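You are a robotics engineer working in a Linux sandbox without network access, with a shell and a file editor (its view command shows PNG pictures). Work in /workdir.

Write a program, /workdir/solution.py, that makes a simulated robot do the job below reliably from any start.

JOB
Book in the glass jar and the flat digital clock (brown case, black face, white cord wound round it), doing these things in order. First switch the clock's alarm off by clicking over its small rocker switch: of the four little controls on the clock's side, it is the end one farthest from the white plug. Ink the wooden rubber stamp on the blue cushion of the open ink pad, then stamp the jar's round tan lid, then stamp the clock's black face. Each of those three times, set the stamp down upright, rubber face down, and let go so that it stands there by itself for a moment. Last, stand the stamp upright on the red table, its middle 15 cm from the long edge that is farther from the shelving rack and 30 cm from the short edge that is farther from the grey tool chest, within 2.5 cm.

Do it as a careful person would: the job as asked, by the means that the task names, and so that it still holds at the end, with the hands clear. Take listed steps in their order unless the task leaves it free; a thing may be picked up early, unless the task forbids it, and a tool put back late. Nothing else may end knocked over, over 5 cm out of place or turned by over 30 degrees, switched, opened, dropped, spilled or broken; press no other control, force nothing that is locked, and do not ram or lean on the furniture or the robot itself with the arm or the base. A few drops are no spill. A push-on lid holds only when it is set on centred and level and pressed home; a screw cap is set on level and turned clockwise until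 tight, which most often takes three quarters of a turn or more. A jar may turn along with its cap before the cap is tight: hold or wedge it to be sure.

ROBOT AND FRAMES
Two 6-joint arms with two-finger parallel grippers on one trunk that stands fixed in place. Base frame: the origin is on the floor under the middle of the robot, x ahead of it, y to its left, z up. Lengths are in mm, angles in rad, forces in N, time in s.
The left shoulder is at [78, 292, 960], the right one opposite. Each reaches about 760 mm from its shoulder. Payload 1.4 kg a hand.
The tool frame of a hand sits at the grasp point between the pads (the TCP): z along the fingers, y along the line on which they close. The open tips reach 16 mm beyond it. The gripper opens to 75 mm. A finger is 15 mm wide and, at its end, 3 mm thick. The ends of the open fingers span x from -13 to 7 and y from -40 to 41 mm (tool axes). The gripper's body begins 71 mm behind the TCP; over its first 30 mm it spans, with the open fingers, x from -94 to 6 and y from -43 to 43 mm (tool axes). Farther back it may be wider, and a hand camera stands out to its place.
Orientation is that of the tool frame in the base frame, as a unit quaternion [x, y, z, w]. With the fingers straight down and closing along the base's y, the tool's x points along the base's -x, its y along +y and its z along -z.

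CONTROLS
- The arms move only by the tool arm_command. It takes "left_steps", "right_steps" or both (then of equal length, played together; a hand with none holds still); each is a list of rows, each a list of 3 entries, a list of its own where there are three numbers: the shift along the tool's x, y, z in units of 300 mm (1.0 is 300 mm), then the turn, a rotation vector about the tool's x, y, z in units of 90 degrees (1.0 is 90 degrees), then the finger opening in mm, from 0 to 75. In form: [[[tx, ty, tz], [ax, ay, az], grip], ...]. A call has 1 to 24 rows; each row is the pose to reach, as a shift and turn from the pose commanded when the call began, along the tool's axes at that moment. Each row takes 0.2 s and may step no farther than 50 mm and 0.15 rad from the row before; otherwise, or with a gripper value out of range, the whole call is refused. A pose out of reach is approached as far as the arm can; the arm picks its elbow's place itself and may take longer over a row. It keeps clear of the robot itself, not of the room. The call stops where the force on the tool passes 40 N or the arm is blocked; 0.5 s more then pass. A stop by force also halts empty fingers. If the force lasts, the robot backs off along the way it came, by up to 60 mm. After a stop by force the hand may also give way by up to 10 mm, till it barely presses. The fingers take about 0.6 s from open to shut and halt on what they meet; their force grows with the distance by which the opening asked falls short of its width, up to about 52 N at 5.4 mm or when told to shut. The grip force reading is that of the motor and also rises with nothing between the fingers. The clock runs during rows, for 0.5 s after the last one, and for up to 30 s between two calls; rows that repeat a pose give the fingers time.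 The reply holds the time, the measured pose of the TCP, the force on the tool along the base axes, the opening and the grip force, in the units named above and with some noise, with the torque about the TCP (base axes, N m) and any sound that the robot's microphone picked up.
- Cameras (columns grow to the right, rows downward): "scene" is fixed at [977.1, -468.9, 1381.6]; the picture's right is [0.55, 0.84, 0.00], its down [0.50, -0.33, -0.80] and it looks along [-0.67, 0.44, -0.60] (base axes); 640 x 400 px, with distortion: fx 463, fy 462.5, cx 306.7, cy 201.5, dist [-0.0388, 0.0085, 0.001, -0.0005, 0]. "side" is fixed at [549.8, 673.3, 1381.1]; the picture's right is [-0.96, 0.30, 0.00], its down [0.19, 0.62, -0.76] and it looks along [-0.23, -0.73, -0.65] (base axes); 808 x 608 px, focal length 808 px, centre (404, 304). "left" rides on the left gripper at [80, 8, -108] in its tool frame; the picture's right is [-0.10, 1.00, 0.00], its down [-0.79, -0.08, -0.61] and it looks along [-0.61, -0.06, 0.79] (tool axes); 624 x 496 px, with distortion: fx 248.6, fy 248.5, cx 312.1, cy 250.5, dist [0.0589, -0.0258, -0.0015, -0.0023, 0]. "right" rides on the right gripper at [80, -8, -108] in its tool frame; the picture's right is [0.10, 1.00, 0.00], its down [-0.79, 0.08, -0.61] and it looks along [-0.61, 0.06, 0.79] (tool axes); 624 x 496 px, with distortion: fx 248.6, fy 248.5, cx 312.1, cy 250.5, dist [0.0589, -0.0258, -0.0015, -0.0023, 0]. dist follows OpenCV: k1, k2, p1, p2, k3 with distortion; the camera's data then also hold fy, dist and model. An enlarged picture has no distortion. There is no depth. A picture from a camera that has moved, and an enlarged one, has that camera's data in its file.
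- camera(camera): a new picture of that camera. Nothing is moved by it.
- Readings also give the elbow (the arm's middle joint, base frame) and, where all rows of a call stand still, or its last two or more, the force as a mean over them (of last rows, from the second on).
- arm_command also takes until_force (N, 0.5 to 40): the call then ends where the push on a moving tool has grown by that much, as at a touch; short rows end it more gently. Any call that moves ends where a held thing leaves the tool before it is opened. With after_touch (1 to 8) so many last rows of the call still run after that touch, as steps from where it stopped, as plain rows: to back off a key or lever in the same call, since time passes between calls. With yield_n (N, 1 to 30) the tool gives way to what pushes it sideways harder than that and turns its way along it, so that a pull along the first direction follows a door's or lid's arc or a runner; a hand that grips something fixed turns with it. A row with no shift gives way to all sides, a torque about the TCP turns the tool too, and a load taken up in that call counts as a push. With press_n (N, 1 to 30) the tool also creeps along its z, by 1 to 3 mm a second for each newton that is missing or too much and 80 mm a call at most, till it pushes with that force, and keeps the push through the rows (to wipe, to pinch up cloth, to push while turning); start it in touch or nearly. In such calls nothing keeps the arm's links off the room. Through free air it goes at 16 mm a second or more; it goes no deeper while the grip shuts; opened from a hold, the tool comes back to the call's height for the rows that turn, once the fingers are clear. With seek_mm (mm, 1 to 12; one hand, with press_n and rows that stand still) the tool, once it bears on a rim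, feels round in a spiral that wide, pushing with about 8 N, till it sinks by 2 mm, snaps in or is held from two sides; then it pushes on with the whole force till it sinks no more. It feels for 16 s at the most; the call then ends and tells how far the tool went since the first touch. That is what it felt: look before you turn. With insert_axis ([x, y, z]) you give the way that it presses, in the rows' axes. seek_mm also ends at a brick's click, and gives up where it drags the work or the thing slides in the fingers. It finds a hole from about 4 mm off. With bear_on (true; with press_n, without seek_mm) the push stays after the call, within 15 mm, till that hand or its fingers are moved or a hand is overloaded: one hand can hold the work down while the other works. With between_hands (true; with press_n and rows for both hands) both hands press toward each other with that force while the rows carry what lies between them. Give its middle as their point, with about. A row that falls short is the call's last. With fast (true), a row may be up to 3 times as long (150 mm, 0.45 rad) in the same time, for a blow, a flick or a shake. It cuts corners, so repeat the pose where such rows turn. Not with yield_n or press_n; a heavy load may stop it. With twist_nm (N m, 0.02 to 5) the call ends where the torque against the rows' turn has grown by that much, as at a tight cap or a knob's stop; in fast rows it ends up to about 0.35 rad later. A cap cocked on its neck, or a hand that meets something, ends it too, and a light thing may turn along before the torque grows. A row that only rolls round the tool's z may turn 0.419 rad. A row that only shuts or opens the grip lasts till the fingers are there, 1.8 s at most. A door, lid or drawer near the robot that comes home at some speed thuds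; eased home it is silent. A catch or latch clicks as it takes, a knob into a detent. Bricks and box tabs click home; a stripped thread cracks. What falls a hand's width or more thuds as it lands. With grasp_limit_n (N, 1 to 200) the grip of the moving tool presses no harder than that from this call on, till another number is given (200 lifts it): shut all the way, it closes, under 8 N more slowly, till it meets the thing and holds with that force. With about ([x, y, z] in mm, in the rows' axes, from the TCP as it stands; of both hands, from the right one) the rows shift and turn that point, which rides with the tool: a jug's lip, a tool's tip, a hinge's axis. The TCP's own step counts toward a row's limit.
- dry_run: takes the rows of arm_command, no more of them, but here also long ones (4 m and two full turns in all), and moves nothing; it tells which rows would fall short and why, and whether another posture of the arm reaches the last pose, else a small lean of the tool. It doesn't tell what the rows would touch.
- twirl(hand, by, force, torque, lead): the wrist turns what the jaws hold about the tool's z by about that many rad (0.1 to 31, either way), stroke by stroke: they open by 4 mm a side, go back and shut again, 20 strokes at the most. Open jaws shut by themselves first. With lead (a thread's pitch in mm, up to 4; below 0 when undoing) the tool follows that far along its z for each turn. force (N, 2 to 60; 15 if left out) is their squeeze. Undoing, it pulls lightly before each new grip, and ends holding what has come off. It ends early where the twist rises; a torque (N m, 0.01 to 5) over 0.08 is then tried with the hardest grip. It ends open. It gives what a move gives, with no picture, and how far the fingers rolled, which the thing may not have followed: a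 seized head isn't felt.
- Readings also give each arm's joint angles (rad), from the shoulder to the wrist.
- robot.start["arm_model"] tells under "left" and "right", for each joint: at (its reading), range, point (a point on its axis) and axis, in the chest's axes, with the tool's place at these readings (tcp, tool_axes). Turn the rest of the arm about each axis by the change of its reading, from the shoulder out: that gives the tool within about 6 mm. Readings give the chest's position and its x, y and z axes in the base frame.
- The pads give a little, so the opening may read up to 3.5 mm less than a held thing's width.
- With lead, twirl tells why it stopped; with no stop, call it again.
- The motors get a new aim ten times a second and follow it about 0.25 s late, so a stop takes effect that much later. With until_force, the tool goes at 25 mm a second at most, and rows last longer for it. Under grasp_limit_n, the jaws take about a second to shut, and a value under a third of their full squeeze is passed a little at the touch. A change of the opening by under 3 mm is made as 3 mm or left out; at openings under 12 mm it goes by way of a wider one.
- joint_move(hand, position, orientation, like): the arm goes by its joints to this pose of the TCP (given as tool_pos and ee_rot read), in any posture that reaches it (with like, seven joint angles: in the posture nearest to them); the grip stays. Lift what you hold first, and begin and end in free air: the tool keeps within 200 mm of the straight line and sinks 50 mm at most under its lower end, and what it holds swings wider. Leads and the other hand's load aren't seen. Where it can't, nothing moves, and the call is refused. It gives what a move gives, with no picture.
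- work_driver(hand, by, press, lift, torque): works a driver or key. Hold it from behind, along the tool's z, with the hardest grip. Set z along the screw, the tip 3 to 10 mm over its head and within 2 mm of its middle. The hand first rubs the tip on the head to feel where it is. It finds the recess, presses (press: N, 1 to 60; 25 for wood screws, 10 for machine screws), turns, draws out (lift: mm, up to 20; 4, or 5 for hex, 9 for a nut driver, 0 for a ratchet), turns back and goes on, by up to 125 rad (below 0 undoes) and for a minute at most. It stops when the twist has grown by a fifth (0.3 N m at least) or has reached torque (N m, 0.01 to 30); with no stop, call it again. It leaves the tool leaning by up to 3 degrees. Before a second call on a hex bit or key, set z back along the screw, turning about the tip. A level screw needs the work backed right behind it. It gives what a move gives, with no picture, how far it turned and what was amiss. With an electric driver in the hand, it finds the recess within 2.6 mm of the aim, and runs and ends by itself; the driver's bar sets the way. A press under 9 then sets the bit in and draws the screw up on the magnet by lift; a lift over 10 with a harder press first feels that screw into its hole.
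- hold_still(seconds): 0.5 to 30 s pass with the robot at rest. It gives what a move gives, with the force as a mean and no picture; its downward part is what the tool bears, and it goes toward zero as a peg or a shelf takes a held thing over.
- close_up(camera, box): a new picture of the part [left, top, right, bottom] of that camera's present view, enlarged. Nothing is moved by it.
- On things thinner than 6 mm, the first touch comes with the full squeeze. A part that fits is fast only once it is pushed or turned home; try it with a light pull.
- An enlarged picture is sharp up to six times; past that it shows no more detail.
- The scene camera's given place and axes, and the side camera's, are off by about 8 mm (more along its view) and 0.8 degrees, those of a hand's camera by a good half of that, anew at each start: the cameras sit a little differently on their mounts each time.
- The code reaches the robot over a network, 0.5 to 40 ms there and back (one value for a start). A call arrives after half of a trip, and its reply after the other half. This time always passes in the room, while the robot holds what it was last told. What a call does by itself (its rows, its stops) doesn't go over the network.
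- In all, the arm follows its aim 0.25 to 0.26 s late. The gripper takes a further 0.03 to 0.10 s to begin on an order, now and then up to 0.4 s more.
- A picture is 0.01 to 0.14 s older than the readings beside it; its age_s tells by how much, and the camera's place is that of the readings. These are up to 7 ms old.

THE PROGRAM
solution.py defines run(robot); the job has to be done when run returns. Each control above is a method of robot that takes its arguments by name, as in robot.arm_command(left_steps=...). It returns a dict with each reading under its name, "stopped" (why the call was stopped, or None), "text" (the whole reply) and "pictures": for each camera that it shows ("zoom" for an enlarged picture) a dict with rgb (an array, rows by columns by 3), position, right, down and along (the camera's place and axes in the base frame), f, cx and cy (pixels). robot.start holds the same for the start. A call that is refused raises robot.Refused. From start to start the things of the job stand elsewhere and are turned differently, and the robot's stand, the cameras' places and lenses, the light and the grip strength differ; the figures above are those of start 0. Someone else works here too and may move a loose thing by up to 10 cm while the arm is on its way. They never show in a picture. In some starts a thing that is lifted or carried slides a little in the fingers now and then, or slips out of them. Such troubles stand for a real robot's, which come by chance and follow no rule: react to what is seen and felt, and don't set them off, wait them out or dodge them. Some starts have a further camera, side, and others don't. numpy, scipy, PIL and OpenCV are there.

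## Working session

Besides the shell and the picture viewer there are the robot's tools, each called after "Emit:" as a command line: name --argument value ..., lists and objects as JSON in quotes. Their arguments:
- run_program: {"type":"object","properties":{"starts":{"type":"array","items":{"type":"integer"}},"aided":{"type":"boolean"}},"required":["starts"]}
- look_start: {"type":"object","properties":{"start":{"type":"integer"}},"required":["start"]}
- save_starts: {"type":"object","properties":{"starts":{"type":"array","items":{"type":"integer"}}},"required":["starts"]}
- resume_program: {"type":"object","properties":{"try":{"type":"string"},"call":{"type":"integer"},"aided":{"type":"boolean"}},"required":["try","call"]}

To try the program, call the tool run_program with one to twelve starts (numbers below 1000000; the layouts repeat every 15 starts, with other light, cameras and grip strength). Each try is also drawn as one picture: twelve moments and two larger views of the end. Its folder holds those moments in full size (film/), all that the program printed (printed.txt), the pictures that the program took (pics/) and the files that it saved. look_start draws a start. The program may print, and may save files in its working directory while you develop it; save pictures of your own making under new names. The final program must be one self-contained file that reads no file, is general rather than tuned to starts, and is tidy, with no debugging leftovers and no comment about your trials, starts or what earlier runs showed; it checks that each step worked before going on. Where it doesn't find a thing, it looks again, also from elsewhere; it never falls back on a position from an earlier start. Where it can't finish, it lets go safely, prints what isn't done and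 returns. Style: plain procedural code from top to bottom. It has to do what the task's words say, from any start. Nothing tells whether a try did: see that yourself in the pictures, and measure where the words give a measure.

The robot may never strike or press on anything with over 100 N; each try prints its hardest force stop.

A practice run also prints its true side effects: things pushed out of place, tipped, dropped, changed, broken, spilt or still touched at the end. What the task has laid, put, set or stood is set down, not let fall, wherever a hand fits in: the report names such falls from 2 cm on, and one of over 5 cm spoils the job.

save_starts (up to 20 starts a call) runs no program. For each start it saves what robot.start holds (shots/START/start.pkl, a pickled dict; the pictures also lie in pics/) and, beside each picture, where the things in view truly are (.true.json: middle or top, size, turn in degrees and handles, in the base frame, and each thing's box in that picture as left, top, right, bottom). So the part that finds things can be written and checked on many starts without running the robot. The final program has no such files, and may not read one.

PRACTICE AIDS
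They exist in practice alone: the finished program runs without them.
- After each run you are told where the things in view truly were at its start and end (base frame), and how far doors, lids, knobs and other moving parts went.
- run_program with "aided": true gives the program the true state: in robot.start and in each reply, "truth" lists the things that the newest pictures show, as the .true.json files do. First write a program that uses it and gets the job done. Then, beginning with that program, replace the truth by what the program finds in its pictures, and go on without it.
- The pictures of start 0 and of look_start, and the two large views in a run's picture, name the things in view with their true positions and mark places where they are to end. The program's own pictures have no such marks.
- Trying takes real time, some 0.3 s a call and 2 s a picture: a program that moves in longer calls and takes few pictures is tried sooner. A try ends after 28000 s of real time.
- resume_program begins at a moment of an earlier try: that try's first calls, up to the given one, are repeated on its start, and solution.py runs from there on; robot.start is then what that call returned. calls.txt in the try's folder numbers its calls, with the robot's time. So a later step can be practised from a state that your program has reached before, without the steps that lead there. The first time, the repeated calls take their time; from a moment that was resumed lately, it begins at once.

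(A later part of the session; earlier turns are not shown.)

View /workdir/v/stood_a.png

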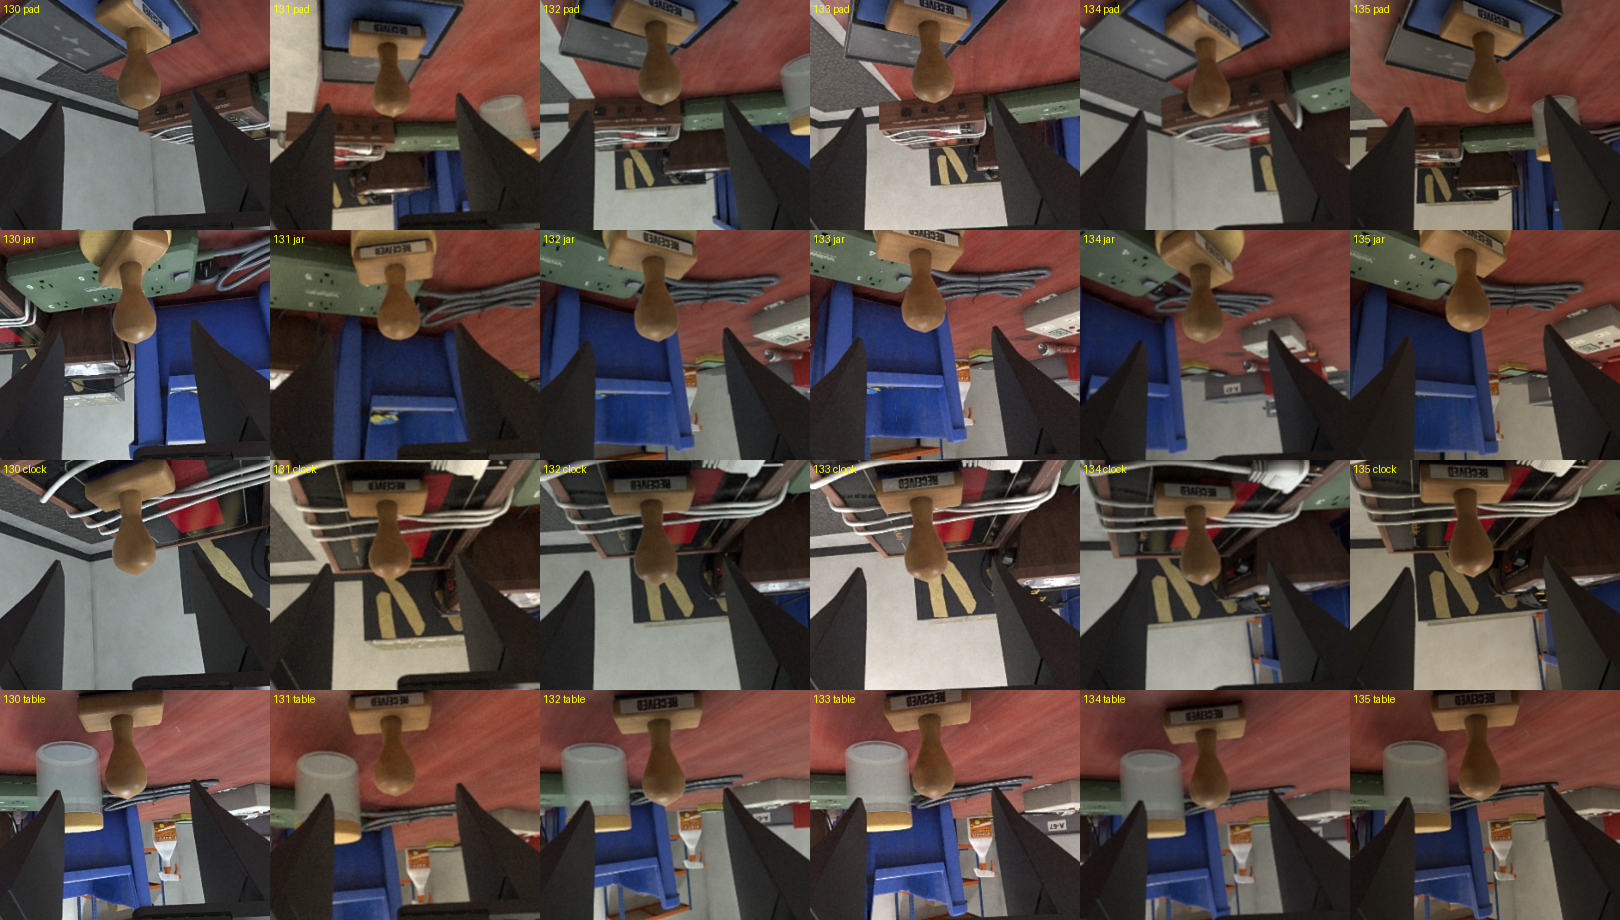

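View /workdir/v/stood_b.png

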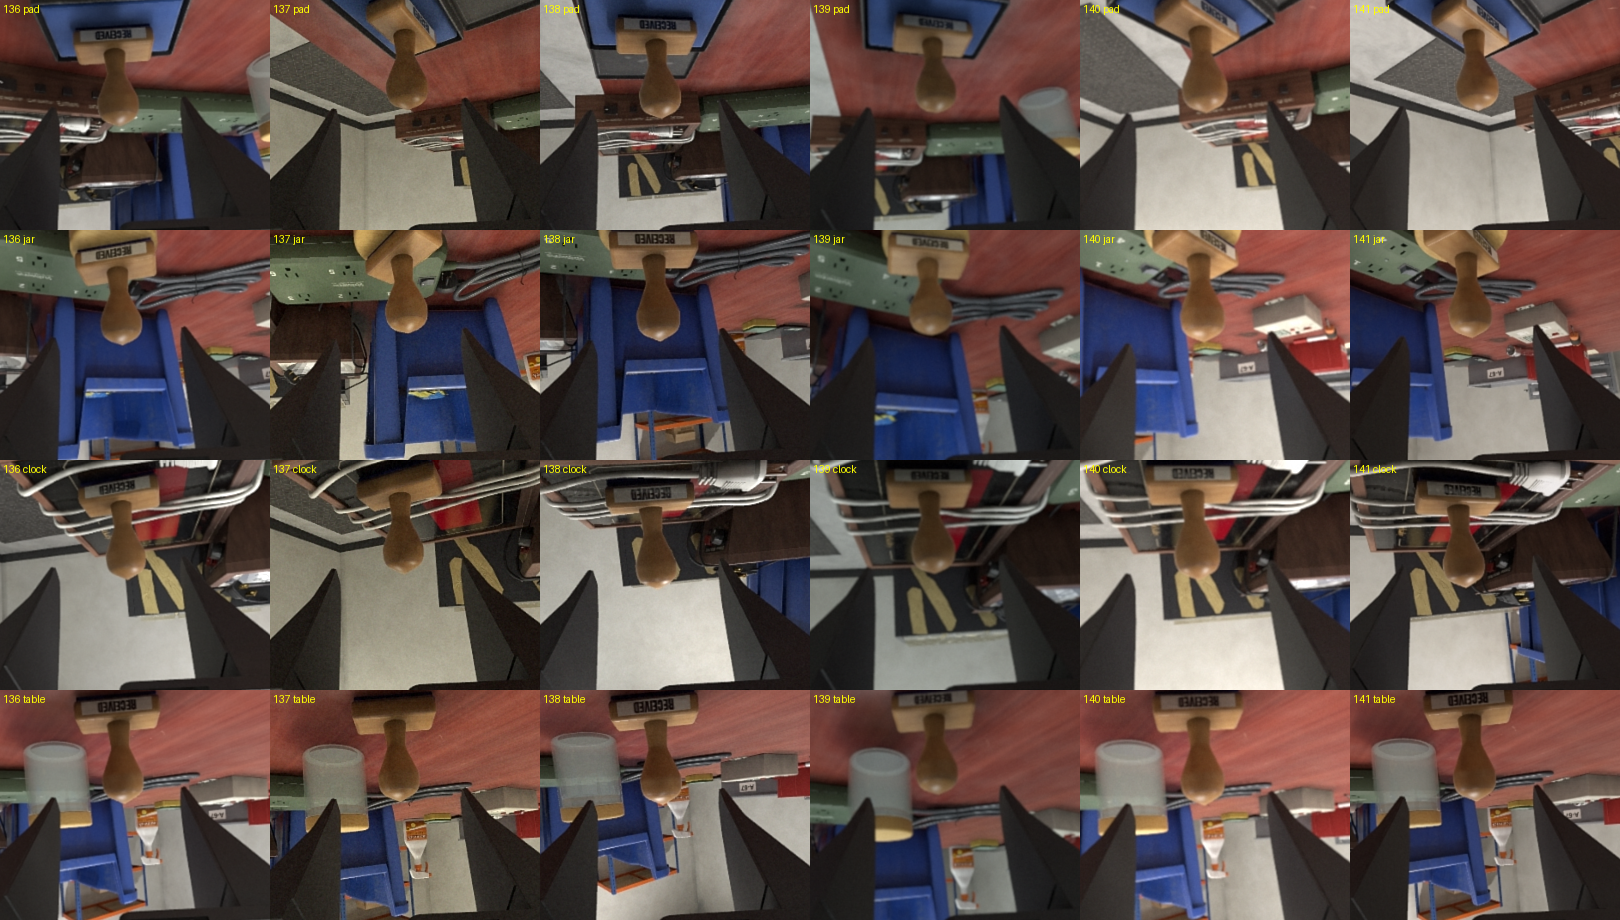

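Emit:
run_program --starts '[142,143,144,155,168,174,1001,2017,30033,40444,505050,777777]'

```text
start 142: the program ran to its end; ended at 306 s after 189 calls; force stops 0; side effects: none; picture: runs/028_start142/film.png
truly, at the start (base frame, mm): alarm switch middle [505.0, -65.0, 786.0], turned to 12.0 degrees (shut -12.0, open 12.0); rubber stamp middle [530.0, 177.0, 799.0], turned -135.0 degrees; ink pad top [485.0, 90.0, 774.0], turned 122.0 degrees; lid middle [643.0, 205.0, 837.0], turned -135.0 degrees; digital clock middle [621.0, -126.0, 785.0], turned -135.0 degrees; red table top [1150.0, 421.0, 760.0], turned -135.0 degrees; ink pad middle [454.0, 71.0, 768.0], turned 122.0 degrees; clock plug middle [579.0, -26.0, 814.0], turned -42.0 degrees; frosted glass jar middle [643.0, 205.0, 797.0], turned -135.0 degrees; number 6 strip outlet middle [652.0, 42.0, 789.0], slid to -0.0 (shut 0.0, open 0.0)
truly, at the end (base frame, mm): alarm switch middle [505.0, -65.0, 786.0], turned to -12.0 degrees (shut -12.0, open 12.0); rubber stamp middle [567.0, 289.0, 799.0], turned 80.0 degrees; ink pad top [485.0, 90.0, 774.0], turned 122.0 degrees; lid middle [643.0, 205.0, 837.0], turned -135.0 degrees; digital clock middle [621.0, -126.0, 785.0], turned -135.0 degrees; red table top [1150.0, 421.0, 760.0], turned -135.0 degrees; ink pad middle [454.0, 71.0, 768.0], turned 122.0 degrees; frosted glass jar middle [643.0, 205.0, 797.0], turned -135.0 degrees; hour button middle [572.0, 1.0, 786.0], slid to -0.0 (shut 0.0, open 2.0); minute button middle [548.0, -23.0, 786.0], slid to -0.0 (shut 0.0, open 2.0); clock plug middle [579.0, -27.0, 814.0], turned -42.0 degrees; alarm set button middle [528.0, -43.0, 786.0], slid to -0.0 (shut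 0.0, open 2.0); number 6 strip outlet middle [652.0, 42.0, 789.0], slid to -0.0 (shut 0.0, open 0.0); number 5 strip outlet middle [694.0, 100.0, 789.0], slid to -0.0 (shut 0.0, open 0.0); number 4 strip outlet middle [737.0, 157.0, 789.0], slid to -0.0 (shut 0.0, open 0.0); power strip middle [719.0, 85.0, 779.0], turned -127.0 degrees
truly, parts that move: alarm switch turns from -12 (shut) to 12 (open) degrees: 12 at the start, -12 to 12 on the way, -12 at the end; number 6 strip outlet slides from 0 (shut) to 0 (open) mm: -0 at the start, -0 to -0 on the way, -0 at the end; number 5 strip outlet slides from 0 (shut) to 0 (open) mm: -0 at the start, -0 to -0 on the way, -0 at the end; number 3 strip outlet slides from 0 (shut) to 0 (open) mm: -0 at the start, -0 to -0 on the way, -0 at the end; number 2 strip outlet slides from 0 (shut) to 0 (open) mm: -0 at the start, -0 to -0 on the way, -0 at the end; number 4 strip outlet slides from 0 (shut) to 0 (open) mm: -0 at the start, -0 to -0 on the way, -0 at the end; minute button slides from 0 (shut) to 2 (open) mm: -0 at the start, -0 to -0 on the way, -0 at the end; alarm set button slides from 0 (shut) to 2 (open) mm: -0 at the start, -0 to -0 on the way, -0 at the end
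Done.

start 143: the program ran to its end; ended at 290 s after 180 calls; force stops 0; side effects: none; picture: runs/028_start143/film.png
truly, at the start (base frame, mm): alarm switch middle [399.0, -100.0, 786.0], turned to 12.0 degrees (shut -12.0, open 12.0); rubber stamp middle [424.0, 142.0, 799.0], turned -135.0 degrees; ink pad top [321.0, 56.0, 774.0], turned 58.0 degrees; lid middle [537.0, 170.0, 837.0], turned -135.0 degrees; digital clock middle [515.0, -161.0, 785.0], turned -135.0 degrees; red table top [1044.0, 386.0, 760.0], turned -135.0 degrees; ink pad middle [290.0, 75.0, 768.0], turned 58.0 degrees; frosted glass jar middle [537.0, 170.0, 797.0], turned -135.0 degrees; hour button middle [466.0, -35.0, 786.0], slid to -0.0 (shut 0.0, open 2.0); minute button middle [442.0, -58.0, 786.0], slid to -0.0 (shut 0.0, open 2.0); clock plug middle [473.0, -62.0, 814.0], turned -42.0 degrees; alarm set button middle [422.0, -78.0, 786.0], slid to -0.0 (shut 0.0, open 2.0); number 6 strip outlet middle [546.0, 7.0, 789.0], slid to -0.0 (shut 0.0, open 0.0); number 5 strip outlet middle [588.0, 64.0, 789.0], slid to -0.0 (shut 0.0, open 0.0); number 4 strip outlet middle [631.0, 121.0, 789.0], slid to -0.0 (shut 0.0, open 0.0); upright masking tape strip middle [650.0, -319.0, 862.0], turned -132.0 degrees
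truly, at the end (base frame, mm): alarm switch middle [399.0, -100.0, 786.0], turned to -12.0 degrees (shut -12.0, open 12.0); rubber stamp middle [457.0, 261.0, 799.0], turned -99.0 degrees; ink pad top [321.0, 56.0, 774.0], turned 58.0 degrees; lid middle [537.0, 170.0, 837.0], turned -135.0 degrees; digital clock middle [515.0, -161.0, 785.0], turned -135.0 degrees; red table top [1044.0, 386.0, 760.0], turned -135.0 degrees; ink pad middle [290.0, 75.0, 768.0], turned 58.0 degrees; frosted glass jar middle [537.0, 170.0, 797.0], turned -135.0 degrees; hour button middle [466.0, -35.0, 786.0], slid to -0.0 (shut 0.0, open 2.0); minute button middle [442.0, -58.0, 786.0], slid to -0.0 (shut 0.0, open 2.0); clock plug middle [473.0, -62.0, 814.0], turned -42.0 degrees; alarm set button middle [422.0, -78.0, 786.0], slid to -0.0 (shut 0.0, open 2.0); number 6 strip outlet middle [546.0, 7.0, 789.0], slid to -0.0 (shut 0.0, open 0.0); number 5 strip outlet middle [588.0, 64.0, 789.0], slid to -0.0 (shut 0.0, open 0.0); number 4 strip outlet middle [631.0, 121.0, 789.0], slid to -0.0 (shut 0.0, open 0.0); upright masking tape strip middle [650.0, -319.0, 862.0], turned -132.0 degrees
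truly, parts that move: alarm switch turns from -12 (shut) to 12 (open) degrees: 12 at the start, -12 to 12 on the way, -12 at the end; hour button slides from 0 (shut) to 2 (open) mm: -0 at the start, -0 to -0 on the way, -0 at the end; minute button slides from 0 (shut) to 2 (open) mm: -0 at the start, -0 to -0 on the way, -0 at the end; alarm set button slides from 0 (shut) to 2 (open) mm: -0 at the start, -0 to -0 on the way, -0 at the end; number 6 strip outlet slides from 0 (shut) to 0 (open) mm: -0 at the start, -0 to -0 on the way, -0 at the end; number 5 strip outlet slides from 0 (shut) to 0 (open) mm: -0 at the start, -0 to -0 on the way, -0 at the end; number 4 strip outlet slides from 0 (shut) to 0 (open) mm: -0 at the start, -0 to -0 on the way, -0 at the end; number 3 strip outlet slides from 0 (shut) to 0 (open) mm: -0 at the start, -0 to -0 on the way, -0 at the end
Done.

start 144: the program ran to its end; ended at 313 s after 196 calls; force stops 0; side effects: none; picture: runs/028_start144/film.png
truly, at the start (base frame, mm): alarm switch middle [434.0, -65.0, 786.0], turned to 12.0 degrees (shut -12.0, open 12.0); rubber stamp middle [460.0, 177.0, 799.0], turned -135.0 degrees; ink pad top [353.0, 213.0, 774.0], turned 103.0 degrees; lid middle [573.0, 205.0, 837.0], turned -135.0 degrees; digital clock middle [551.0, -126.0, 785.0], turned -135.0 degrees; red table top [1079.0, 421.0, 760.0], turned -135.0 degrees; ink pad middle [318.0, 205.0, 768.0], turned 103.0 degrees; frosted glass jar middle [573.0, 205.0, 797.0], turned -135.0 degrees; hour button middle [502.0, 1.0, 786.0], slid to -0.0 (shut 0.0, open 2.0); minute button middle [477.0, -23.0, 786.0], slid to -0.0 (shut 0.0, open 2.0); clock plug middle [509.0, -26.0,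 814.0], turned -42.0 degrees; alarm set button middle [457.0, -43.0, 786.0], slid to -0.0 (shut 0.0, open 2.0); number 6 strip outlet middle [581.0, 42.0, 789.0], slid to -0.0 (shut 0.0, open 0.0); number 5 strip outlet middle [624.0, 99.0, 789.0], slid to -0.0 (shut 0.0, open 0.0); number 4 strip outlet middle [666.0, 157.0, 789.0], slid to -0.0 (shut 0.0, open 0.0); power strip middle [649.0, 85.0, 779.0], turned -127.0 degrees
truly, at the end (base frame, mm): alarm switch middle [435.0, -65.0, 786.0], turned to -12.0 degrees (shut -12.0, open 12.0); rubber stamp middle [493.0, 277.0, 799.0], turned -99.0 degrees; ink pad top [353.0, 213.0, 774.0], turned 103.0 degrees; lid middle [573.0, 205.0, 837.0], turned -135.0 degrees; digital clock middle [551.0, -126.0, 785.0], turned -135.0 degrees; red table top [1079.0, 421.0, 760.0], turned -135.0 degrees; ink pad middle [318.0, 205.0, 768.0], turned 103.0 degrees; frosted glass jar middle [573.0, 205.0, 797.0], turned -135.0 degrees; hour button middle [502.0, 1.0, 786.0], slid to -0.0 (shut 0.0, open 2.0); minute button middle [477.0, -23.0, 786.0], slid to -0.0 (shut 0.0, open 2.0); clock plug middle [509.0, -27.0, 814.0], turned -42.0 degrees; alarm set button middle [458.0, -43.0, 786.0], slid to -0.0 (shut 0.0, open 2.0); number 6 strip outlet middle [581.0, 42.0, 789.0], slid to -0.0 (shut 0.0, open 0.0); number 5 strip outlet middle [624.0, 99.0, 789.0], slid to -0.0 (shut 0.0, open 0.0); number 4 strip outlet middle [666.0, 157.0, 789.0], slid to -0.0 (shut 0.0, open 0.0); power strip middle [649.0, 85.0, 779.0], turned -127.0 degrees
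truly, parts that move: alarm switch turns from -12 (shut) to 12 (open) degrees: 12 at the start, -12 to 12 on the way, -12 at the end; hour button slides from 0 (shut) to 2 (open) mm: -0 at the start, -0 to -0 on the way, -0 at the end; minute button slides from 0 (shut) to 2 (open) mm: -0 at the start, -0 to -0 on the way, -0 at the end; alarm set button slides from 0 (shut) to 2 (open) mm: -0 at the start, -0 to -0 on the way, -0 at the end; number 6 strip outlet slides from 0 (shut) to 0 (open) mm: -0 at the start, -0 to -0 on the way, -0 at the end; number 5 strip outlet slides from 0 (shut) to 0 (open) mm: -0 at the start, -0 to -0 on the way, -0 at the end; number 4 strip outlet slides from 0 (shut) to 0 (open) mm: -0 at the start, -0 to -0 on the way, -0 at the end; number 3 strip outlet slides from 0 (shut) to 0 (open) mm: -0 at the start, -0 to -0 on the way, -0 at the end
Done.

start 155: the program ran to its end; ended at 336 s after 207 calls; force stops 0; side effects: none; picture: runs/028_start155/film.png
truly, at the start (base frame, mm): alarm switch middle [505.0, -65.0, 786.0], turned to 12.0 degrees (shut -12.0, open 12.0); rubber stamp middle [530.0, 177.0, 799.0], turned -135.0 degrees; ink pad top [411.0, 63.0, 774.0], turned -15.0 degrees; lid middle [643.0, 205.0, 837.0], turned -135.0 degrees; digital clock middle [621.0, -126.0, 785.0], turned -135.0 degrees; red table top [1150.0, 421.0, 760.0], turned -135.0 degrees; ink pad middle [420.0, 97.0, 768.0], turned -15.0 degrees; frosted glass jar middle [643.0, 205.0, 797.0], turned -135.0 degrees; alarm set button middle [528.0, -43.0, 786.0], slid to -0.0 (shut 0.0, open 2.0); clock plug middle [579.0, -26.0, 814.0], turned -42.0 degrees; number 6 strip outlet middle [652.0, 42.0, 789.0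], slid to -0.0 (shut 0.0, open 0.0)
truly, at the end (base frame, mm): alarm switch middle [505.0, -65.0, 786.0], turned to -12.0 degrees (shut -12.0, open 12.0); rubber stamp middle [563.0, 292.0, 799.0], turned -101.0 degrees; ink pad top [411.0, 63.0, 774.0], turned -15.0 degrees; lid middle [643.0, 205.0, 837.0], turned -135.0 degrees; digital clock middle [622.0, -126.0, 785.0], turned -135.0 degrees; red table top [1150.0, 421.0, 760.0], turned -135.0 degrees; ink pad middle [420.0, 97.0, 768.0], turned -15.0 degrees; frosted glass jar middle [643.0, 205.0, 797.0], turned -135.0 degrees; hour button middle [572.0, 1.0, 786.0], slid to -0.0 (shut 0.0, open 2.0); minute button middle [548.0, -23.0, 786.0], slid to -0.0 (shut 0.0, open 2.0); clock plug middle [579.0, -27.0, 814.0], turned -42.0 degrees; alarm set button middle [528.0, -43.0, 786.0], slid to -0.0 (shut 0.0, open 2.0); number 6 strip outlet middle [652.0, 42.0, 789.0], slid to -0.0 (shut 0.0, open 0.0); number 5 strip outlet middle [694.0, 100.0, 789.0], slid to -0.0 (shut 0.0, open 0.0); number 4 strip outlet middle [737.0, 157.0, 789.0], slid to -0.0 (shut 0.0, open 0.0); power strip middle [719.0, 85.0, 779.0], turned -127.0 degrees
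truly, parts that move: alarm switch turns from -12 (shut) to 12 (open) degrees: 12 at the start, -12 to 12 on the way, -12 at the end; alarm set button slides from 0 (shut) to 2 (open) mm: -0 at the start, -0 to -0 on the way, -0 at the end; number 6 strip outlet slides from 0 (shut) to 0 (open) mm: -0 at the start, -0 to -0 on the way, -0 at the end; number 5 strip outlet slides from 0 (shut) to 0 (open) mm: -0 at the start, -0 to -0 on the way, -0 at the end; number 3 strip outlet slides from 0 (shut) to 0 (open) mm: -0 at the start, -0 to -0 on the way, -0 at the end; number 2 strip outlet slides from 0 (shut) to 0 (open) mm: -0 at the start, -0 to -0 on the way, -0 at the end; minute button slides from 0 (shut) to 2 (open) mm: -0 at the start, -0 to -0 on the way, -0 at the end; hour button slides from 0 (shut) to 2 (open) mm: -0 at the start, -0 to -0 on the way, -0 at the end
Done.

start 168: the program ran to its end; ended at 310 s after 183 calls; force stops 0; side effects: none; picture: runs/028_start168/film.png
truly, at the start (base frame, mm): alarm switch middle [505.0, -136.0, 786.0], turned to 12.0 degrees (shut -12.0, open 12.0); rubber stamp middle [530.0, 106.0, 799.0], turned -135.0 degrees; ink pad top [425.0, 18.0, 774.0], turned -138.0 degrees; lid middle [643.0, 134.0, 837.0], turned -135.0 degrees; digital clock middle [621.0, -196.0, 785.0], turned -135.0 degrees; red table top [1150.0, 351.0, 760.0], turned -135.0 degrees; ink pad middle [449.0, -9.0, 768.0], turned -138.0 degrees; alarm set button middle [528.0, -113.0, 786.0], slid to -0.0 (shut 0.0, open 2.0); frosted glass jar middle [643.0, 134.0, 797.0], turned -135.0 degrees; clock plug middle [579.0, -97.0, 814.0], turned -42.0 degrees
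truly, at the end (base frame, mm): alarm switch middle [505.0, -135.0, 786.0], turned to -12.0 degrees (shut -12.0, open 12.0); rubber stamp middle [561.0, 231.0, 799.0], turned -98.0 degrees; ink pad top [425.0, 18.0, 774.0], turned -138.0 degrees; lid middle [643.0, 134.0, 837.0], turned -135.0 degrees; digital clock middle [621.0, -196.0, 785.0], turned -135.0 degrees; red table top [1150.0, 351.0, 760.0], turned -135.0 degrees; ink pad middle [449.0, -9.0, 768.0], turned -138.0 degrees; frosted glass jar middle [643.0, 134.0, 797.0], turned -135.0 degrees; hour button middle [572.0, -70.0, 786.0], slid to -0.0 (shut 0.0, open 2.0); minute button middle [548.0, -94.0, 786.0], slid to -0.0 (shut 0.0, open 2.0); clock plug middle [579.0, -97.0, 814.0], turned -42.0 degrees; alarm set button middle [528.0, -113.0, 786.0], slid to -0.0 (shut 0.0, open 2.0); number 6 strip outlet middle [652.0, -29.0, 789.0], slid to -0.0 (shut 0.0, open 0.0); number 5 strip outlet middle [694.0, 29.0, 789.0], slid to -0.0 (shut 0.0, open 0.0); number 4 strip outlet middle [737.0, 86.0, 789.0], slid to -0.0 (shut 0.0, open 0.0); power strip middle [719.0, 14.0, 779.0], turned -127.0 degrees
truly, parts that move: alarm switch turns from -12 (shut) to 12 (open) degrees: 12 at the start, -12 to 12 on the way, -12 at the end; alarm set button slides from 0 (shut) to 2 (open) mm: -0 at the start, -0 to -0 on the way, -0 at the end; number 6 strip outlet slides from 0 (shut) to 0 (open) mm: -0 at the start, -0 to -0 on the way, -0 at the end; number 5 strip outlet slides from 0 (shut) to 0 (open) mm: -0 at the start, -0 to -0 on the way, -0 at the end; number 3 strip outlet slides from 0 (shut) to 0 (open) mm: -0 at the start, -0 to -0 on the way, -0 at the end; number 4 strip outlet slides from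 0 (shut) to 0 (open) mm: -0 at the start, -0 to -0 on the way, -0 at the end; hour button slides from 0 (shut) to 2 (open) mm: -0 at the start, -0 to -0 on the way, -0 at the end; minute button slides from 0 (shut) to 2 (open) mm: -0 at the start, -0 to -0 on the way, -0 at the end
Done.

start 174: the program ran to its end; ended at 313 s after 195 calls; force stops 0; side effects: none; picture: runs/028_start174/film.png
truly, at the start (base frame, mm): alarm switch middle [434.0, -65.0, 786.0], turned to 12.0 degrees (shut -12.0, open 12.0); rubber stamp middle [460.0, 177.0, 799.0], turned -135.0 degrees; ink pad top [353.0, 213.0, 774.0], turned 103.0 degrees; lid middle [573.0, 205.0, 837.0], turned -135.0 degrees; digital clock middle [551.0, -126.0, 785.0], turned -135.0 degrees; red table top [1079.0, 421.0, 760.0], turned -135.0 degrees; ink pad middle [318.0, 205.0, 768.0], turned 103.0 degrees; frosted glass jar middle [573.0, 205.0, 797.0], turned -135.0 degrees; hour button middle [502.0, 1.0, 786.0], slid to -0.0 (shut 0.0, open 2.0); minute button middle [477.0, -23.0, 786.0], slid to -0.0 (shut 0.0, open 2.0); clock plug middle [509.0, -26.0, 814.0], turned -42.0 degrees; alarm set button middle [457.0, -43.0, 786.0], slid to -0.0 (shut 0.0, open 2.0); number 6 strip outlet middle [581.0, 42.0, 789.0], slid to -0.0 (shut 0.0, open 0.0); number 5 strip outlet middle [624.0, 99.0, 789.0], slid to -0.0 (shut 0.0, open 0.0); upright masking tape strip middle [686.0, -284.0, 862.0], turned -132.0 degrees; number 4 strip outlet middle [666.0, 157.0, 789.0], slid to -0.0 (shut 0.0, open 0.0)
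truly, at the end (base frame, mm): alarm switch middle [434.0, -65.0, 786.0], turned to -12.0 degrees (shut -12.0, open 12.0); rubber stamp middle [493.0, 277.0, 799.0], turned -99.0 degrees; ink pad top [353.0, 213.0, 774.0], turned 103.0 degrees; lid middle [573.0, 205.0, 837.0], turned -135.0 degrees; digital clock middle [551.0, -126.0, 785.0], turned -135.0 degrees; red table top [1079.0, 421.0, 760.0], turned -135.0 degrees; ink pad middle [318.0, 205.0, 768.0], turned 103.0 degrees; frosted glass jar middle [573.0, 205.0, 797.0], turned -135.0 degrees; hour button middle [502.0, 1.0, 786.0], slid to -0.0 (shut 0.0, open 2.0); minute button middle [477.0, -23.0, 786.0], slid to -0.0 (shut 0.0, open 2.0); clock plug middle [508.0, -27.0, 814.0], turned -42.0 degrees; alarm set button middle [457.0, -43.0, 786.0], slid to -0.0 (shut 0.0, open 2.0); number 6 strip outlet middle [581.0, 42.0, 789.0], slid to -0.0 (shut 0.0, open 0.0); number 5 strip outlet middle [624.0, 99.0, 789.0], slid to -0.0 (shut 0.0, open 0.0); number 4 strip outlet middle [666.0, 157.0, 789.0], slid to -0.0 (shut 0.0, open 0.0); power strip middle [649.0, 85.0, 779.0], turned -127.0 degrees
truly, parts that move: alarm switch turns from -12 (shut) to 12 (open) degrees: 12 at the start, -12 to 12 on the way, -12 at the end; hour button slides from 0 (shut) to 2 (open) mm: -0 at the start, -0 to -0 on the way, -0 at the end; minute button slides from 0 (shut) to 2 (open) mm: -0 at the start, -0 to -0 on the way, -0 at the end; alarm set button slides from 0 (shut) to 2 (open) mm: -0 at the start, -0 to -0 on the way, -0 at the end; number 6 strip outlet slides from 0 (shut) to 0 (open) mm: -0 at the start, -0 to -0 on the way, -0 at the end; number 5 strip outlet slides from 0 (shut) to 0 (open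) mm: -0 at the start, -0 to -0 on the way, -0 at the end; number 4 strip outlet slides from 0 (shut) to 0 (open) mm: -0 at the start, -0 to -0 on the way, -0 at the end; number 3 strip outlet slides from 0 (shut) to 0 (open) mm: -0 at the start, -0 to -0 on the way, -0 at the end
Done.

start 1001: the program ran to its end; ended at 321 s after 203 calls; force stops 0; side effects: none; picture: runs/028_start1001/film.png
truly, at the start (base frame, mm): alarm switch middle [434.0, -65.0, 786.0], turned to 12.0 degrees (shut -12.0, open 12.0); rubber stamp middle [460.0, 177.0, 799.0], turned -135.0 degrees; ink pad top [295.0, 120.0, 774.0], turned -128.0 degrees; lid middle [573.0, 205.0, 837.0], turned -135.0 degrees; digital clock middle [551.0, -126.0, 785.0], turned -135.0 degrees; red table top [1079.0, 421.0, 760.0], turned -135.0 degrees; ink pad middle [324.0, 98.0, 768.0], turned -128.0 degrees; minute button middle [477.0, -23.0, 786.0], slid to -0.0 (shut 0.0, open 2.0); alarm set button middle [457.0, -43.0, 786.0], slid to -0.0 (shut 0.0, open 2.0); clock plug middle [509.0, -27.0, 814.0], turned -42.0 degrees; frosted glass jar middle [573.0, 205.0, 797.0], turned -135.0 degrees; number 6 strip outlet middle [581.0, 42.0, 789.0], slid to -0.0 (shut 0.0, open 0.0); number 5 strip outlet middle [624.0, 99.0, 789.0], slid to -0.0 (shut 0.0, open 0.0); clock cord middle [527.0, -105.0, 792.0]; number 3 strip outlet middle [627.0, 7.0, 789.0], slid to -0.0 (shut 0.0, open 0.0); power strip middle [649.0, 84.0, 779.0], turned -127.0 degrees
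truly, at the end (base frame, mm): alarm switch middle [435.0, -65.0, 786.0], turned to -12.0 degrees (shut -12.0, open 12.0); rubber stamp middle [492.0, 294.0, 799.0], turned -100.0 degrees; ink pad top [295.0, 120.0, 774.0], turned -128.0 degrees; lid middle [573.0, 205.0, 837.0], turned -135.0 degrees; digital clock middle [551.0, -126.0, 785.0], turned -135.0 degrees; red table top [1079.0, 421.0, 760.0], turned -135.0 degrees; ink pad middle [324.0, 98.0, 768.0], turned -128.0 degrees; frosted glass jar middle [573.0, 205.0, 797.0], turned -135.0 degrees; hour button middle [502.0, 1.0, 786.0], slid to -0.0 (shut 0.0, open 2.0); minute button middle [478.0, -23.0, 786.0], slid to -0.0 (shut 0.0, open 2.0); clock plug middle [509.0, -27.0, 814.0], turned -42.0 degrees; alarm set button middle [458.0, -43.0, 786.0], slid to -0.0 (shut 0.0, open 2.0); number 6 strip outlet middle [581.0, 42.0, 789.0], slid to -0.0 (shut 0.0, open 0.0); number 5 strip outlet middle [624.0, 99.0, 789.0], slid to -0.0 (shut 0.0, open 0.0); number 4 strip outlet middle [666.0, 157.0, 789.0], slid to -0.0 (shut 0.0, open 0.0); power strip middle [649.0, 84.0, 779.0], turned -127.0 degrees
truly, parts that move: alarm switch turns from -12 (shut) to 12 (open) degrees: 12 at the start, -12 to 12 on the way, -12 at the end; minute button slides from 0 (shut) to 2 (open) mm: -0 at the start, -0 to -0 on the way, -0 at the end; alarm set button slides from 0 (shut) to 2 (open) mm: -0 at the start, -0 to -0 on the way, -0 at the end; number 6 strip outlet slides from 0 (shut) to 0 (open) mm: -0 at the start, -0 to -0 on the way, -0 at the end; number 5 strip outlet slides from 0 (shut) to 0 (open) mm: -0 at the start, -0 to -0 on the way, -0 at the end; number 3 strip outlet slides from 0 (shut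) to 0 (open) mm: -0 at the start, -0 to -0 on the way, -0 at the end; hour button slides from 0 (shut) to 2 (open) mm: -0 at the start, -0 to -0 on the way, -0 at the end; flash rate dial turns from 0 (shut) to 270 (open) degrees: 0 at the start, 0 to 0 on the way, 0 at the end
Done.

start 2017: the program ran to its end; ended at 335 s after 205 calls; force stops 0; side effects: none; picture: runs/028_start2017/film.png
truly, at the start (base frame, mm): alarm switch middle [505.0, -65.0, 786.0], turned to 12.0 degrees (shut -12.0, open 12.0); rubber stamp middle [530.0, 177.0, 799.0], turned -135.0 degrees; ink pad top [485.0, 90.0, 774.0], turned 122.0 degrees; lid middle [643.0, 205.0, 837.0], turned -135.0 degrees; digital clock middle [621.0, -126.0, 785.0], turned -135.0 degrees; red table top [1150.0, 421.0, 760.0], turned -135.0 degrees; ink pad middle [454.0, 71.0, 768.0], turned 122.0 degrees; frosted glass jar middle [643.0, 205.0, 797.0], turned -135.0 degrees; minute button middle [548.0, -23.0, 786.0], slid to -0.0 (shut 0.0, open 2.0); alarm set button middle [528.0, -43.0, 786.0], slid to -0.0 (shut 0.0, open 2.0); clock plug middle [579.0, -27.0, 814.0], turned -42.0 degrees
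truly, at the end (base frame, mm): alarm switch middle [505.0, -65.0, 786.0], turned to -12.0 degrees (shut -12.0, open 12.0); rubber stamp middle [566.0, 287.0, 799.0], turned 81.0 degrees; ink pad top [485.0, 90.0, 774.0], turned 122.0 degrees; lid middle [643.0, 205.0, 837.0], turned -135.0 degrees; digital clock middle [621.0, -126.0, 785.0], turned -135.0 degrees; red table top [1150.0, 421.0, 760.0], turned -135.0 degrees; ink pad middle [454.0, 71.0, 768.0], turned 122.0 degrees; frosted glass jar middle [643.0, 205.0, 797.0], turned -135.0 degrees; hour button middle [572.0, 1.0, 786.0], slid to -0.0 (shut 0.0, open 2.0); minute button middle [548.0, -23.0, 786.0], slid to -0.0 (shut 0.0, open 2.0); clock plug middle [579.0, -27.0, 814.0], turned -42.0 degrees; alarm set button middle [528.0, -43.0, 786.0], slid to -0.0 (shut 0.0, open 2.0); number 6 strip outlet middle [652.0, 42.0, 789.0], slid to -0.0 (shut 0.0, open 0.0); number 5 strip outlet middle [694.0, 99.0, 789.0], slid to -0.0 (shut 0.0, open 0.0); number 4 strip outlet middle [737.0, 157.0, 789.0], slid to -0.0 (shut 0.0, open 0.0); power strip middle [719.0, 84.0, 779.0], turned -127.0 degrees
truly, parts that move: alarm switch turns from -12 (shut) to 12 (open) degrees: 12 at the start, -12 to 12 on the way, -12 at the end; minute button slides from 0 (shut) to 2 (open) mm: -0 at the start, -0 to -0 on the way, -0 at the end; alarm set button slides from 0 (shut) to 2 (open) mm: -0 at the start, -0 to -0 on the way, -0 at the end; number 6 strip outlet slides from 0 (shut) to 0 (open) mm: -0 at the start, -0 to -0 on the way, -0 at the end; number 5 strip outlet slides from 0 (shut) to 0 (open) mm: -0 at the start, -0 to -0 on the way, -0 at the end; number 3 strip outlet slides from 0 (shut) to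 0 (open) mm: -0 at the start, -0 to -0 on the way, -0 at the end; hour button slides from 0 (shut) to 2 (open) mm: -0 at the start, -0 to -0 on the way, -0 at the end; flash rate dial turns from 0 (shut) to 270 (open) degrees: 0 at the start, 0 to 0 on the way, 0 at the end
Done.

start 30033: the program ran to its end; ended at 315 s after 186 calls; force stops 0; side effects: none; picture: runs/028_start30033/film.png
truly, at the start (base frame, mm): alarm switch middle [505.0, -136.0, 786.0], turned to 12.0 degrees (shut -12.0, open 12.0); rubber stamp middle [530.0, 106.0, 799.0], turned -135.0 degrees; ink pad top [425.0, 18.0, 774.0], turned -138.0 degrees; lid middle [643.0, 134.0, 837.0], turned -135.0 degrees; digital clock middle [621.0, -196.0, 785.0], turned -135.0 degrees; red table top [1150.0, 350.0, 760.0], turned -135.0 degrees; ink pad middle [449.0, -9.0, 768.0], turned -138.0 degrees; frosted glass jar middle [643.0, 134.0, 797.0], turned -135.0 degrees; alarm set button middle [528.0, -114.0, 786.0], slid to -0.0 (shut 0.0, open 2.0); clock plug middle [579.0, -97.0, 814.0], turned -42.0 degrees
truly, at the end (base frame, mm): alarm switch middle [505.0, -136.0, 786.0], turned to -12.0 degrees (shut -12.0, open 12.0); rubber stamp middle [560.0, 227.0, 799.0], turned -98.0 degrees; ink pad top [425.0, 18.0, 774.0], turned -138.0 degrees; lid middle [643.0, 134.0, 837.0], turned -135.0 degrees; digital clock middle [622.0, -197.0, 785.0], turned -135.0 degrees; red table top [1150.0, 350.0, 760.0], turned -135.0 degrees; ink pad middle [449.0, -9.0, 768.0], turned -138.0 degrees; frosted glass jar middle [643.0, 134.0, 797.0], turned -135.0 degrees; hour button middle [572.0, -70.0, 786.0], slid to -0.0 (shut 0.0, open 2.0); minute button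 middle [548.0, -94.0, 786.0], slid to -0.0 (shut 0.0, open 2.0); clock plug middle [579.0, -97.0, 814.0], turned -42.0 degrees; alarm set button middle [528.0, -114.0, 786.0], slid to -0.0 (shut 0.0, open 2.0); number 6 strip outlet middle [652.0, -29.0, 789.0], slid to -0.0 (shut 0.0, open 0.0); number 5 strip outlet middle [694.0, 29.0, 789.0], slid to -0.0 (shut 0.0, open 0.0); number 4 strip outlet middle [737.0, 86.0, 789.0], slid to -0.0 (shut 0.0, open 0.0); power strip middle [719.0, 14.0, 779.0], turned -127.0 degrees
truly, parts that move: alarm switch turns from -12 (shut) to 12 (open) degrees: 12 at the start, -12 to 12 on the way, -12 at the end; alarm set button slides from 0 (shut) to 2 (open) mm: -0 at the start, -0 to -0 on the way, -0 at the end; number 6 strip outlet slides from 0 (shut) to 0 (open) mm: -0 at the start, -0 to -0 on the way, -0 at the end; number 5 strip outlet slides from 0 (shut) to 0 (open) mm: -0 at the start, -0 to -0 on the way, -0 at the end; number 3 strip outlet slides from 0 (shut) to 0 (open) mm: -0 at the start, -0 to -0 on the way, -0 at the end; number 4 strip outlet slides from 0 (shut) to 0 (open) mm: -0 at the start, -0 to -0 on the way, -0 at the end; hour button slides from 0 (shut) to 2 (open) mm: -0 at the start, -0 to -0 on the way, -0 at the end; minute button slides from 0 (shut) to 2 (open) mm: -0 at the start, -0 to -0 on the way, -0 at the end
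Done.

start 40444: the program ran to its end; ended at 293 s after 181 calls; force stops 0; side effects: none; picture: runs/028_start40444/film.png
truly, at the start (base frame, mm): alarm switch middle [434.0, -65.0, 786.0], turned to 12.0 degrees (shut -12.0, open 12.0); rubber stamp middle [460.0, 177.0, 799.0], turned -135.0 degrees; ink pad top [338.0, 154.0, 774.0], turned 45.0 degrees; lid middle [573.0, 205.0, 837.0], turned -135.0 degrees; digital clock middle [551.0, -126.0, 785.0], turned -135.0 degrees; red table top [1079.0, 421.0, 760.0], turned -135.0 degrees; ink pad middle [312.0, 179.0, 768.0], turned 45.0 degrees; frosted glass jar middle [573.0, 205.0, 797.0], turned -135.0 degrees; hour button middle [502.0, 1.0, 786.0], slid to -0.0 (shut 0.0, open 2.0); minute button middle [477.0, -23.0, 786.0], slid to -0.0 (shut 0.0, open 2.0); clock plug middle [509.0, -26.0, 814.0], turned -42.0 degrees; alarm set button middle [457.0, -43.0, 786.0], slid to -0.0 (shut 0.0, open 2.0); number 6 strip outlet middle [581.0, 42.0, 789.0], slid to -0.0 (shut 0.0, open 0.0); number 5 strip outlet middle [624.0, 99.0, 789.0], slid to -0.0 (shut 0.0, open 0.0); number 4 strip outlet middle [666.0, 157.0, 789.0], slid to -0.0 (shut 0.0, open 0.0); upright masking tape strip middle [686.0, -284.0, 862.0], turned -132.0 degrees
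truly, at the end (base frame, mm): alarm switch middle [434.0, -65.0, 786.0], turned to -12.0 degrees (shut -12.0, open 12.0); rubber stamp middle [492.0, 286.0, 799.0], turned -99.0 degrees; ink pad top [338.0, 154.0, 774.0], turned 45.0 degrees; lid middle [573.0, 205.0, 837.0], turned -135.0 degrees; digital clock middle [551.0, -126.0, 785.0], turned -135.0 degrees; red table top [1079.0, 421.0, 760.0], turned -135.0 degrees; ink pad middle [312.0, 179.0, 768.0], turned 45.0 degrees; frosted glass jar middle [573.0, 205.0, 797.0], turned -135.0 degrees; hour button middle [502.0, 1.0, 786.0], slid to -0.0 (shut 0.0, open 2.0); minute button middle [477.0, -23.0, 786.0], slid to -0.0 (shut 0.0, open 2.0); clock plug middle [508.0, -27.0, 814.0], turned -42.0 degrees; alarm set button middle [457.0, -43.0, 786.0], slid to -0.0 (shut 0.0, open 2.0); number 6 strip outlet middle [581.0, 42.0, 789.0], slid to -0.0 (shut 0.0, open 0.0); number 5 strip outlet middle [624.0, 99.0, 789.0], slid to -0.0 (shut 0.0, open 0.0); number 4 strip outlet middle [666.0, 157.0, 789.0], slid to -0.0 (shut 0.0, open 0.0); power strip middle [649.0, 85.0, 779.0], turned -127.0 degrees
truly, parts that move: alarm switch turns from -12 (shut) to 12 (open) degrees: 12 at the start, -12 to 12 on the way, -12 at the end; hour button slides from 0 (shut) to 2 (open) mm: -0 at the start, -0 to -0 on the way, -0 at the end; minute button slides from 0 (shut) to 2 (open) mm: -0 at the start, -0 to -0 on the way, -0 at the end; alarm set button slides from 0 (shut) to 2 (open) mm: -0 at the start, -0 to -0 on the way, -0 at the end; number 6 strip outlet slides from 0 (shut) to 0 (open) mm: -0 at the start, -0 to -0 on the way, -0 at the end; number 5 strip outlet slides from 0 (shut) to 0 (open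) mm: -0 at the start, -0 to -0 on the way, -0 at the end; number 4 strip outlet slides from 0 (shut) to 0 (open) mm: -0 at the start, -0 to -0 on the way, -0 at the end; number 3 strip outlet slides from 0 (shut) to 0 (open) mm: -0 at the start, -0 to -0 on the way, -0 at the end
Done.

start 505050: the program ran to its end; ended at 317 s after 192 calls; force stops 0; side effects: none; picture: runs/028_start505050/film.png
truly, at the start (base frame, mm): alarm switch middle [469.0, -100.0, 786.0], turned to 12.0 degrees (shut -12.0, open 12.0); rubber stamp middle [495.0, 142.0, 799.0], turned -135.0 degrees; ink pad top [367.0, 229.0, 774.0], turned -163.0 degrees; lid middle [608.0, 170.0, 837.0], turned -135.0 degrees; digital clock middle [586.0, -161.0, 785.0], turned -135.0 degrees; red table top [1115.0, 386.0, 760.0], turned -135.0 degrees; ink pad middle [377.0, 194.0, 768.0], turned -163.0 degrees; frosted glass jar middle [608.0, 170.0, 797.0], turned -135.0 degrees; hour button middle [537.0, -34.0, 786.0], slid to -0.0 (shut 0.0, open 2.0); minute button middle [513.0, -58.0, 786.0], slid to -0.0 (shut 0.0, open 2.0); clock plug middle [544.0, -62.0, 814.0], turned -42.0 degrees; alarm set button middle [493.0, -78.0, 786.0], slid to -0.0 (shut 0.0, open 2.0); number 6 strip outlet middle [616.0, 7.0, 789.0], slid to -0.0 (shut 0.0, open 0.0); number 5 strip outlet middle [659.0, 64.0, 789.0], slid to -0.0 (shut 0.0, open 0.0)
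truly, at the end (base frame, mm): alarm switch middle [470.0, -100.0, 786.0], turned to -12.0 degrees (shut -12.0, open 12.0); rubber stamp middle [529.0, 253.0, 799.0], turned -100.0 degrees; ink pad top [367.0, 229.0, 774.0], turned -163.0 degrees; lid middle [608.0, 170.0, 837.0], turned -135.0 degrees; digital clock middle [586.0, -161.0, 785.0], turned -135.0 degrees; red table top [1115.0, 386.0, 760.0], turned -135.0 degrees; ink pad middle [378.0, 194.0, 768.0], turned -163.0 degrees; frosted glass jar middle [608.0, 170.0, 797.0], turned -135.0 degrees; hour button middle [537.0, -35.0, 786.0], slid to -0.0 (shut 0.0, open 2.0); minute button middle [513.0, -58.0, 786.0], slid to -0.0 (shut 0.0, open 2.0); clock plug middle [544.0, -62.0, 814.0], turned -42.0 degrees; alarm set button middle [493.0, -78.0, 786.0], slid to -0.0 (shut 0.0, open 2.0); number 6 strip outlet middle [616.0, 7.0, 789.0], slid to -0.0 (shut 0.0, open 0.0); number 5 strip outlet middle [659.0, 64.0, 789.0], slid to -0.0 (shut 0.0, open 0.0); number 4 strip outlet middle [702.0, 121.0, 789.0], slid to -0.0 (shut 0.0, open 0.0); power strip middle [684.0, 49.0, 779.0], turned -127.0 degrees
truly, parts that move: alarm switch turns from -12 (shut) to 12 (open) degrees: 12 at the start, -12 to 12 on the way, -12 at the end; hour button slides from 0 (shut) to 2 (open) mm: -0 at the start, -0 to -0 on the way, -0 at the end; minute button slides from 0 (shut) to 2 (open) mm: -0 at the start, -0 to -0 on the way, -0 at the end; alarm set button slides from 0 (shut) to 2 (open) mm: -0 at the start, -0 to -0 on the way, -0 at the end; number 6 strip outlet slides from 0 (shut) to 0 (open) mm: -0 at the start, -0 to -0 on the way, -0 at the end; number 5 strip outlet slides from 0 (shut) to 0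 (open) mm: -0 at the start, -0 to -0 on the way, -0 at the end; number 3 strip outlet slides from 0 (shut) to 0 (open) mm: -0 at the start, -0 to -0 on the way, -0 at the end; number 4 strip outlet slides from 0 (shut) to 0 (open) mm: -0 at the start, -0 to -0 on the way, -0 at the end
Done.

start 777777: the program ran to its end; ended at 324 s after 198 calls; force stops 0; side effects: none; picture: runs/028_start777777/film.png
truly, at the start (base frame, mm): alarm switch middle [469.0, -100.0, 786.0], turned to 12.0 degrees (shut -12.0, open 12.0); rubber stamp middle [495.0, 142.0, 799.0], turned -135.0 degrees; ink pad top [373.0, 109.0, 774.0], turned -161.0 degrees; lid middle [608.0, 170.0, 837.0], turned -135.0 degrees; digital clock middle [586.0, -161.0, 785.0], turned -135.0 degrees; red table top [1115.0, 386.0, 760.0], turned -135.0 degrees; ink pad middle [385.0, 75.0, 768.0], turned -161.0 degrees; frosted glass jar middle [608.0, 170.0, 797.0], turned -135.0 degrees; minute button middle [513.0, -58.0, 786.0], slid to -0.0 (shut 0.0, open 2.0); alarm set button middle [493.0, -78.0, 786.0], slid to -0.0 (shut 0.0, open 2.0); hour button middle [537.0, -34.0, 786.0], slid to -0.0 (shut 0.0, open 2.0); clock plug middle [544.0, -62.0, 814.0], turned -42.0 degrees; number 6 strip outlet middle [616.0, 7.0, 789.0], slid to -0.0 (shut 0.0, open 0.0)
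truly, at the end (base frame, mm): alarm switch middle [470.0, -100.0, 786.0], turned to -12.0 degrees (shut -12.0, open 12.0); rubber stamp middle [523.0, 261.0, 799.0], turned -99.0 degrees; ink pad top [373.0, 109.0, 774.0], turned -161.0 degrees; lid middle [608.0, 170.0, 837.0], turned -135.0 degrees; digital clock middle [586.0, -161.0, 785.0], turned -135.0 degrees; red table top [1115.0, 386.0, 760.0], turned -135.0 degrees; ink pad middle [385.0, 75.0, 768.0], turned -161.0 degrees; frosted glass jar middle [608.0, 170.0, 797.0], turned -135.0 degrees; hour button middle [537.0, -35.0, 786.0], slid to -0.0 (shut 0.0, open 2.0); minute button middle [513.0, -58.0, 786.0], slid to -0.0 (shut 0.0, open 2.0); clock plug middle [544.0, -62.0, 814.0], turned -42.0 degrees; alarm set button middle [493.0, -78.0, 786.0], slid to -0.0 (shut 0.0, open 2.0); number 6 strip outlet middle [616.0, 7.0, 789.0], slid to -0.0 (shut 0.0, open 0.0); number 5 strip outlet middle [659.0, 64.0, 789.0], slid to -0.0 (shut 0.0, open 0.0); number 4 strip outlet middle [702.0, 121.0, 789.0], slid to -0.0 (shut 0.0, open 0.0); power strip middle [684.0, 49.0, 779.0], turned -127.0 degrees
truly, parts that move: alarm switch turns from -12 (shut) to 12 (open) degrees: 12 at the start, -12 to 12 on the way, -12 at the end; minute button slides from 0 (shut) to 2 (open) mm: -0 at the start, -0 to -0 on the way, -0 at the end; alarm set button slides from 0 (shut) to 2 (open) mm: -0 at the start, -0 to -0 on the way, -0 at the end; hour button slides from 0 (shut) to 2 (open) mm: -0 at the start, -0 to -0 on the way, -0 at the end; number 6 strip outlet slides from 0 (shut) to 0 (open) mm: -0 at the start, -0 to -0 on the way, -0 at the end; number 5 strip outlet slides from 0 (shut) to 0 (open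) mm: -0 at the start, -0 to -0 on the way, -0 at the end; number 3 strip outlet slides from 0 (shut) to 0 (open) mm: -0 at the start, -0 to -0 on the way, -0 at the end; number 4 strip outlet slides from 0 (shut) to 0 (open) mm: -0 at the start, -0 to -0 on the way, -0 at the end
Done.
```

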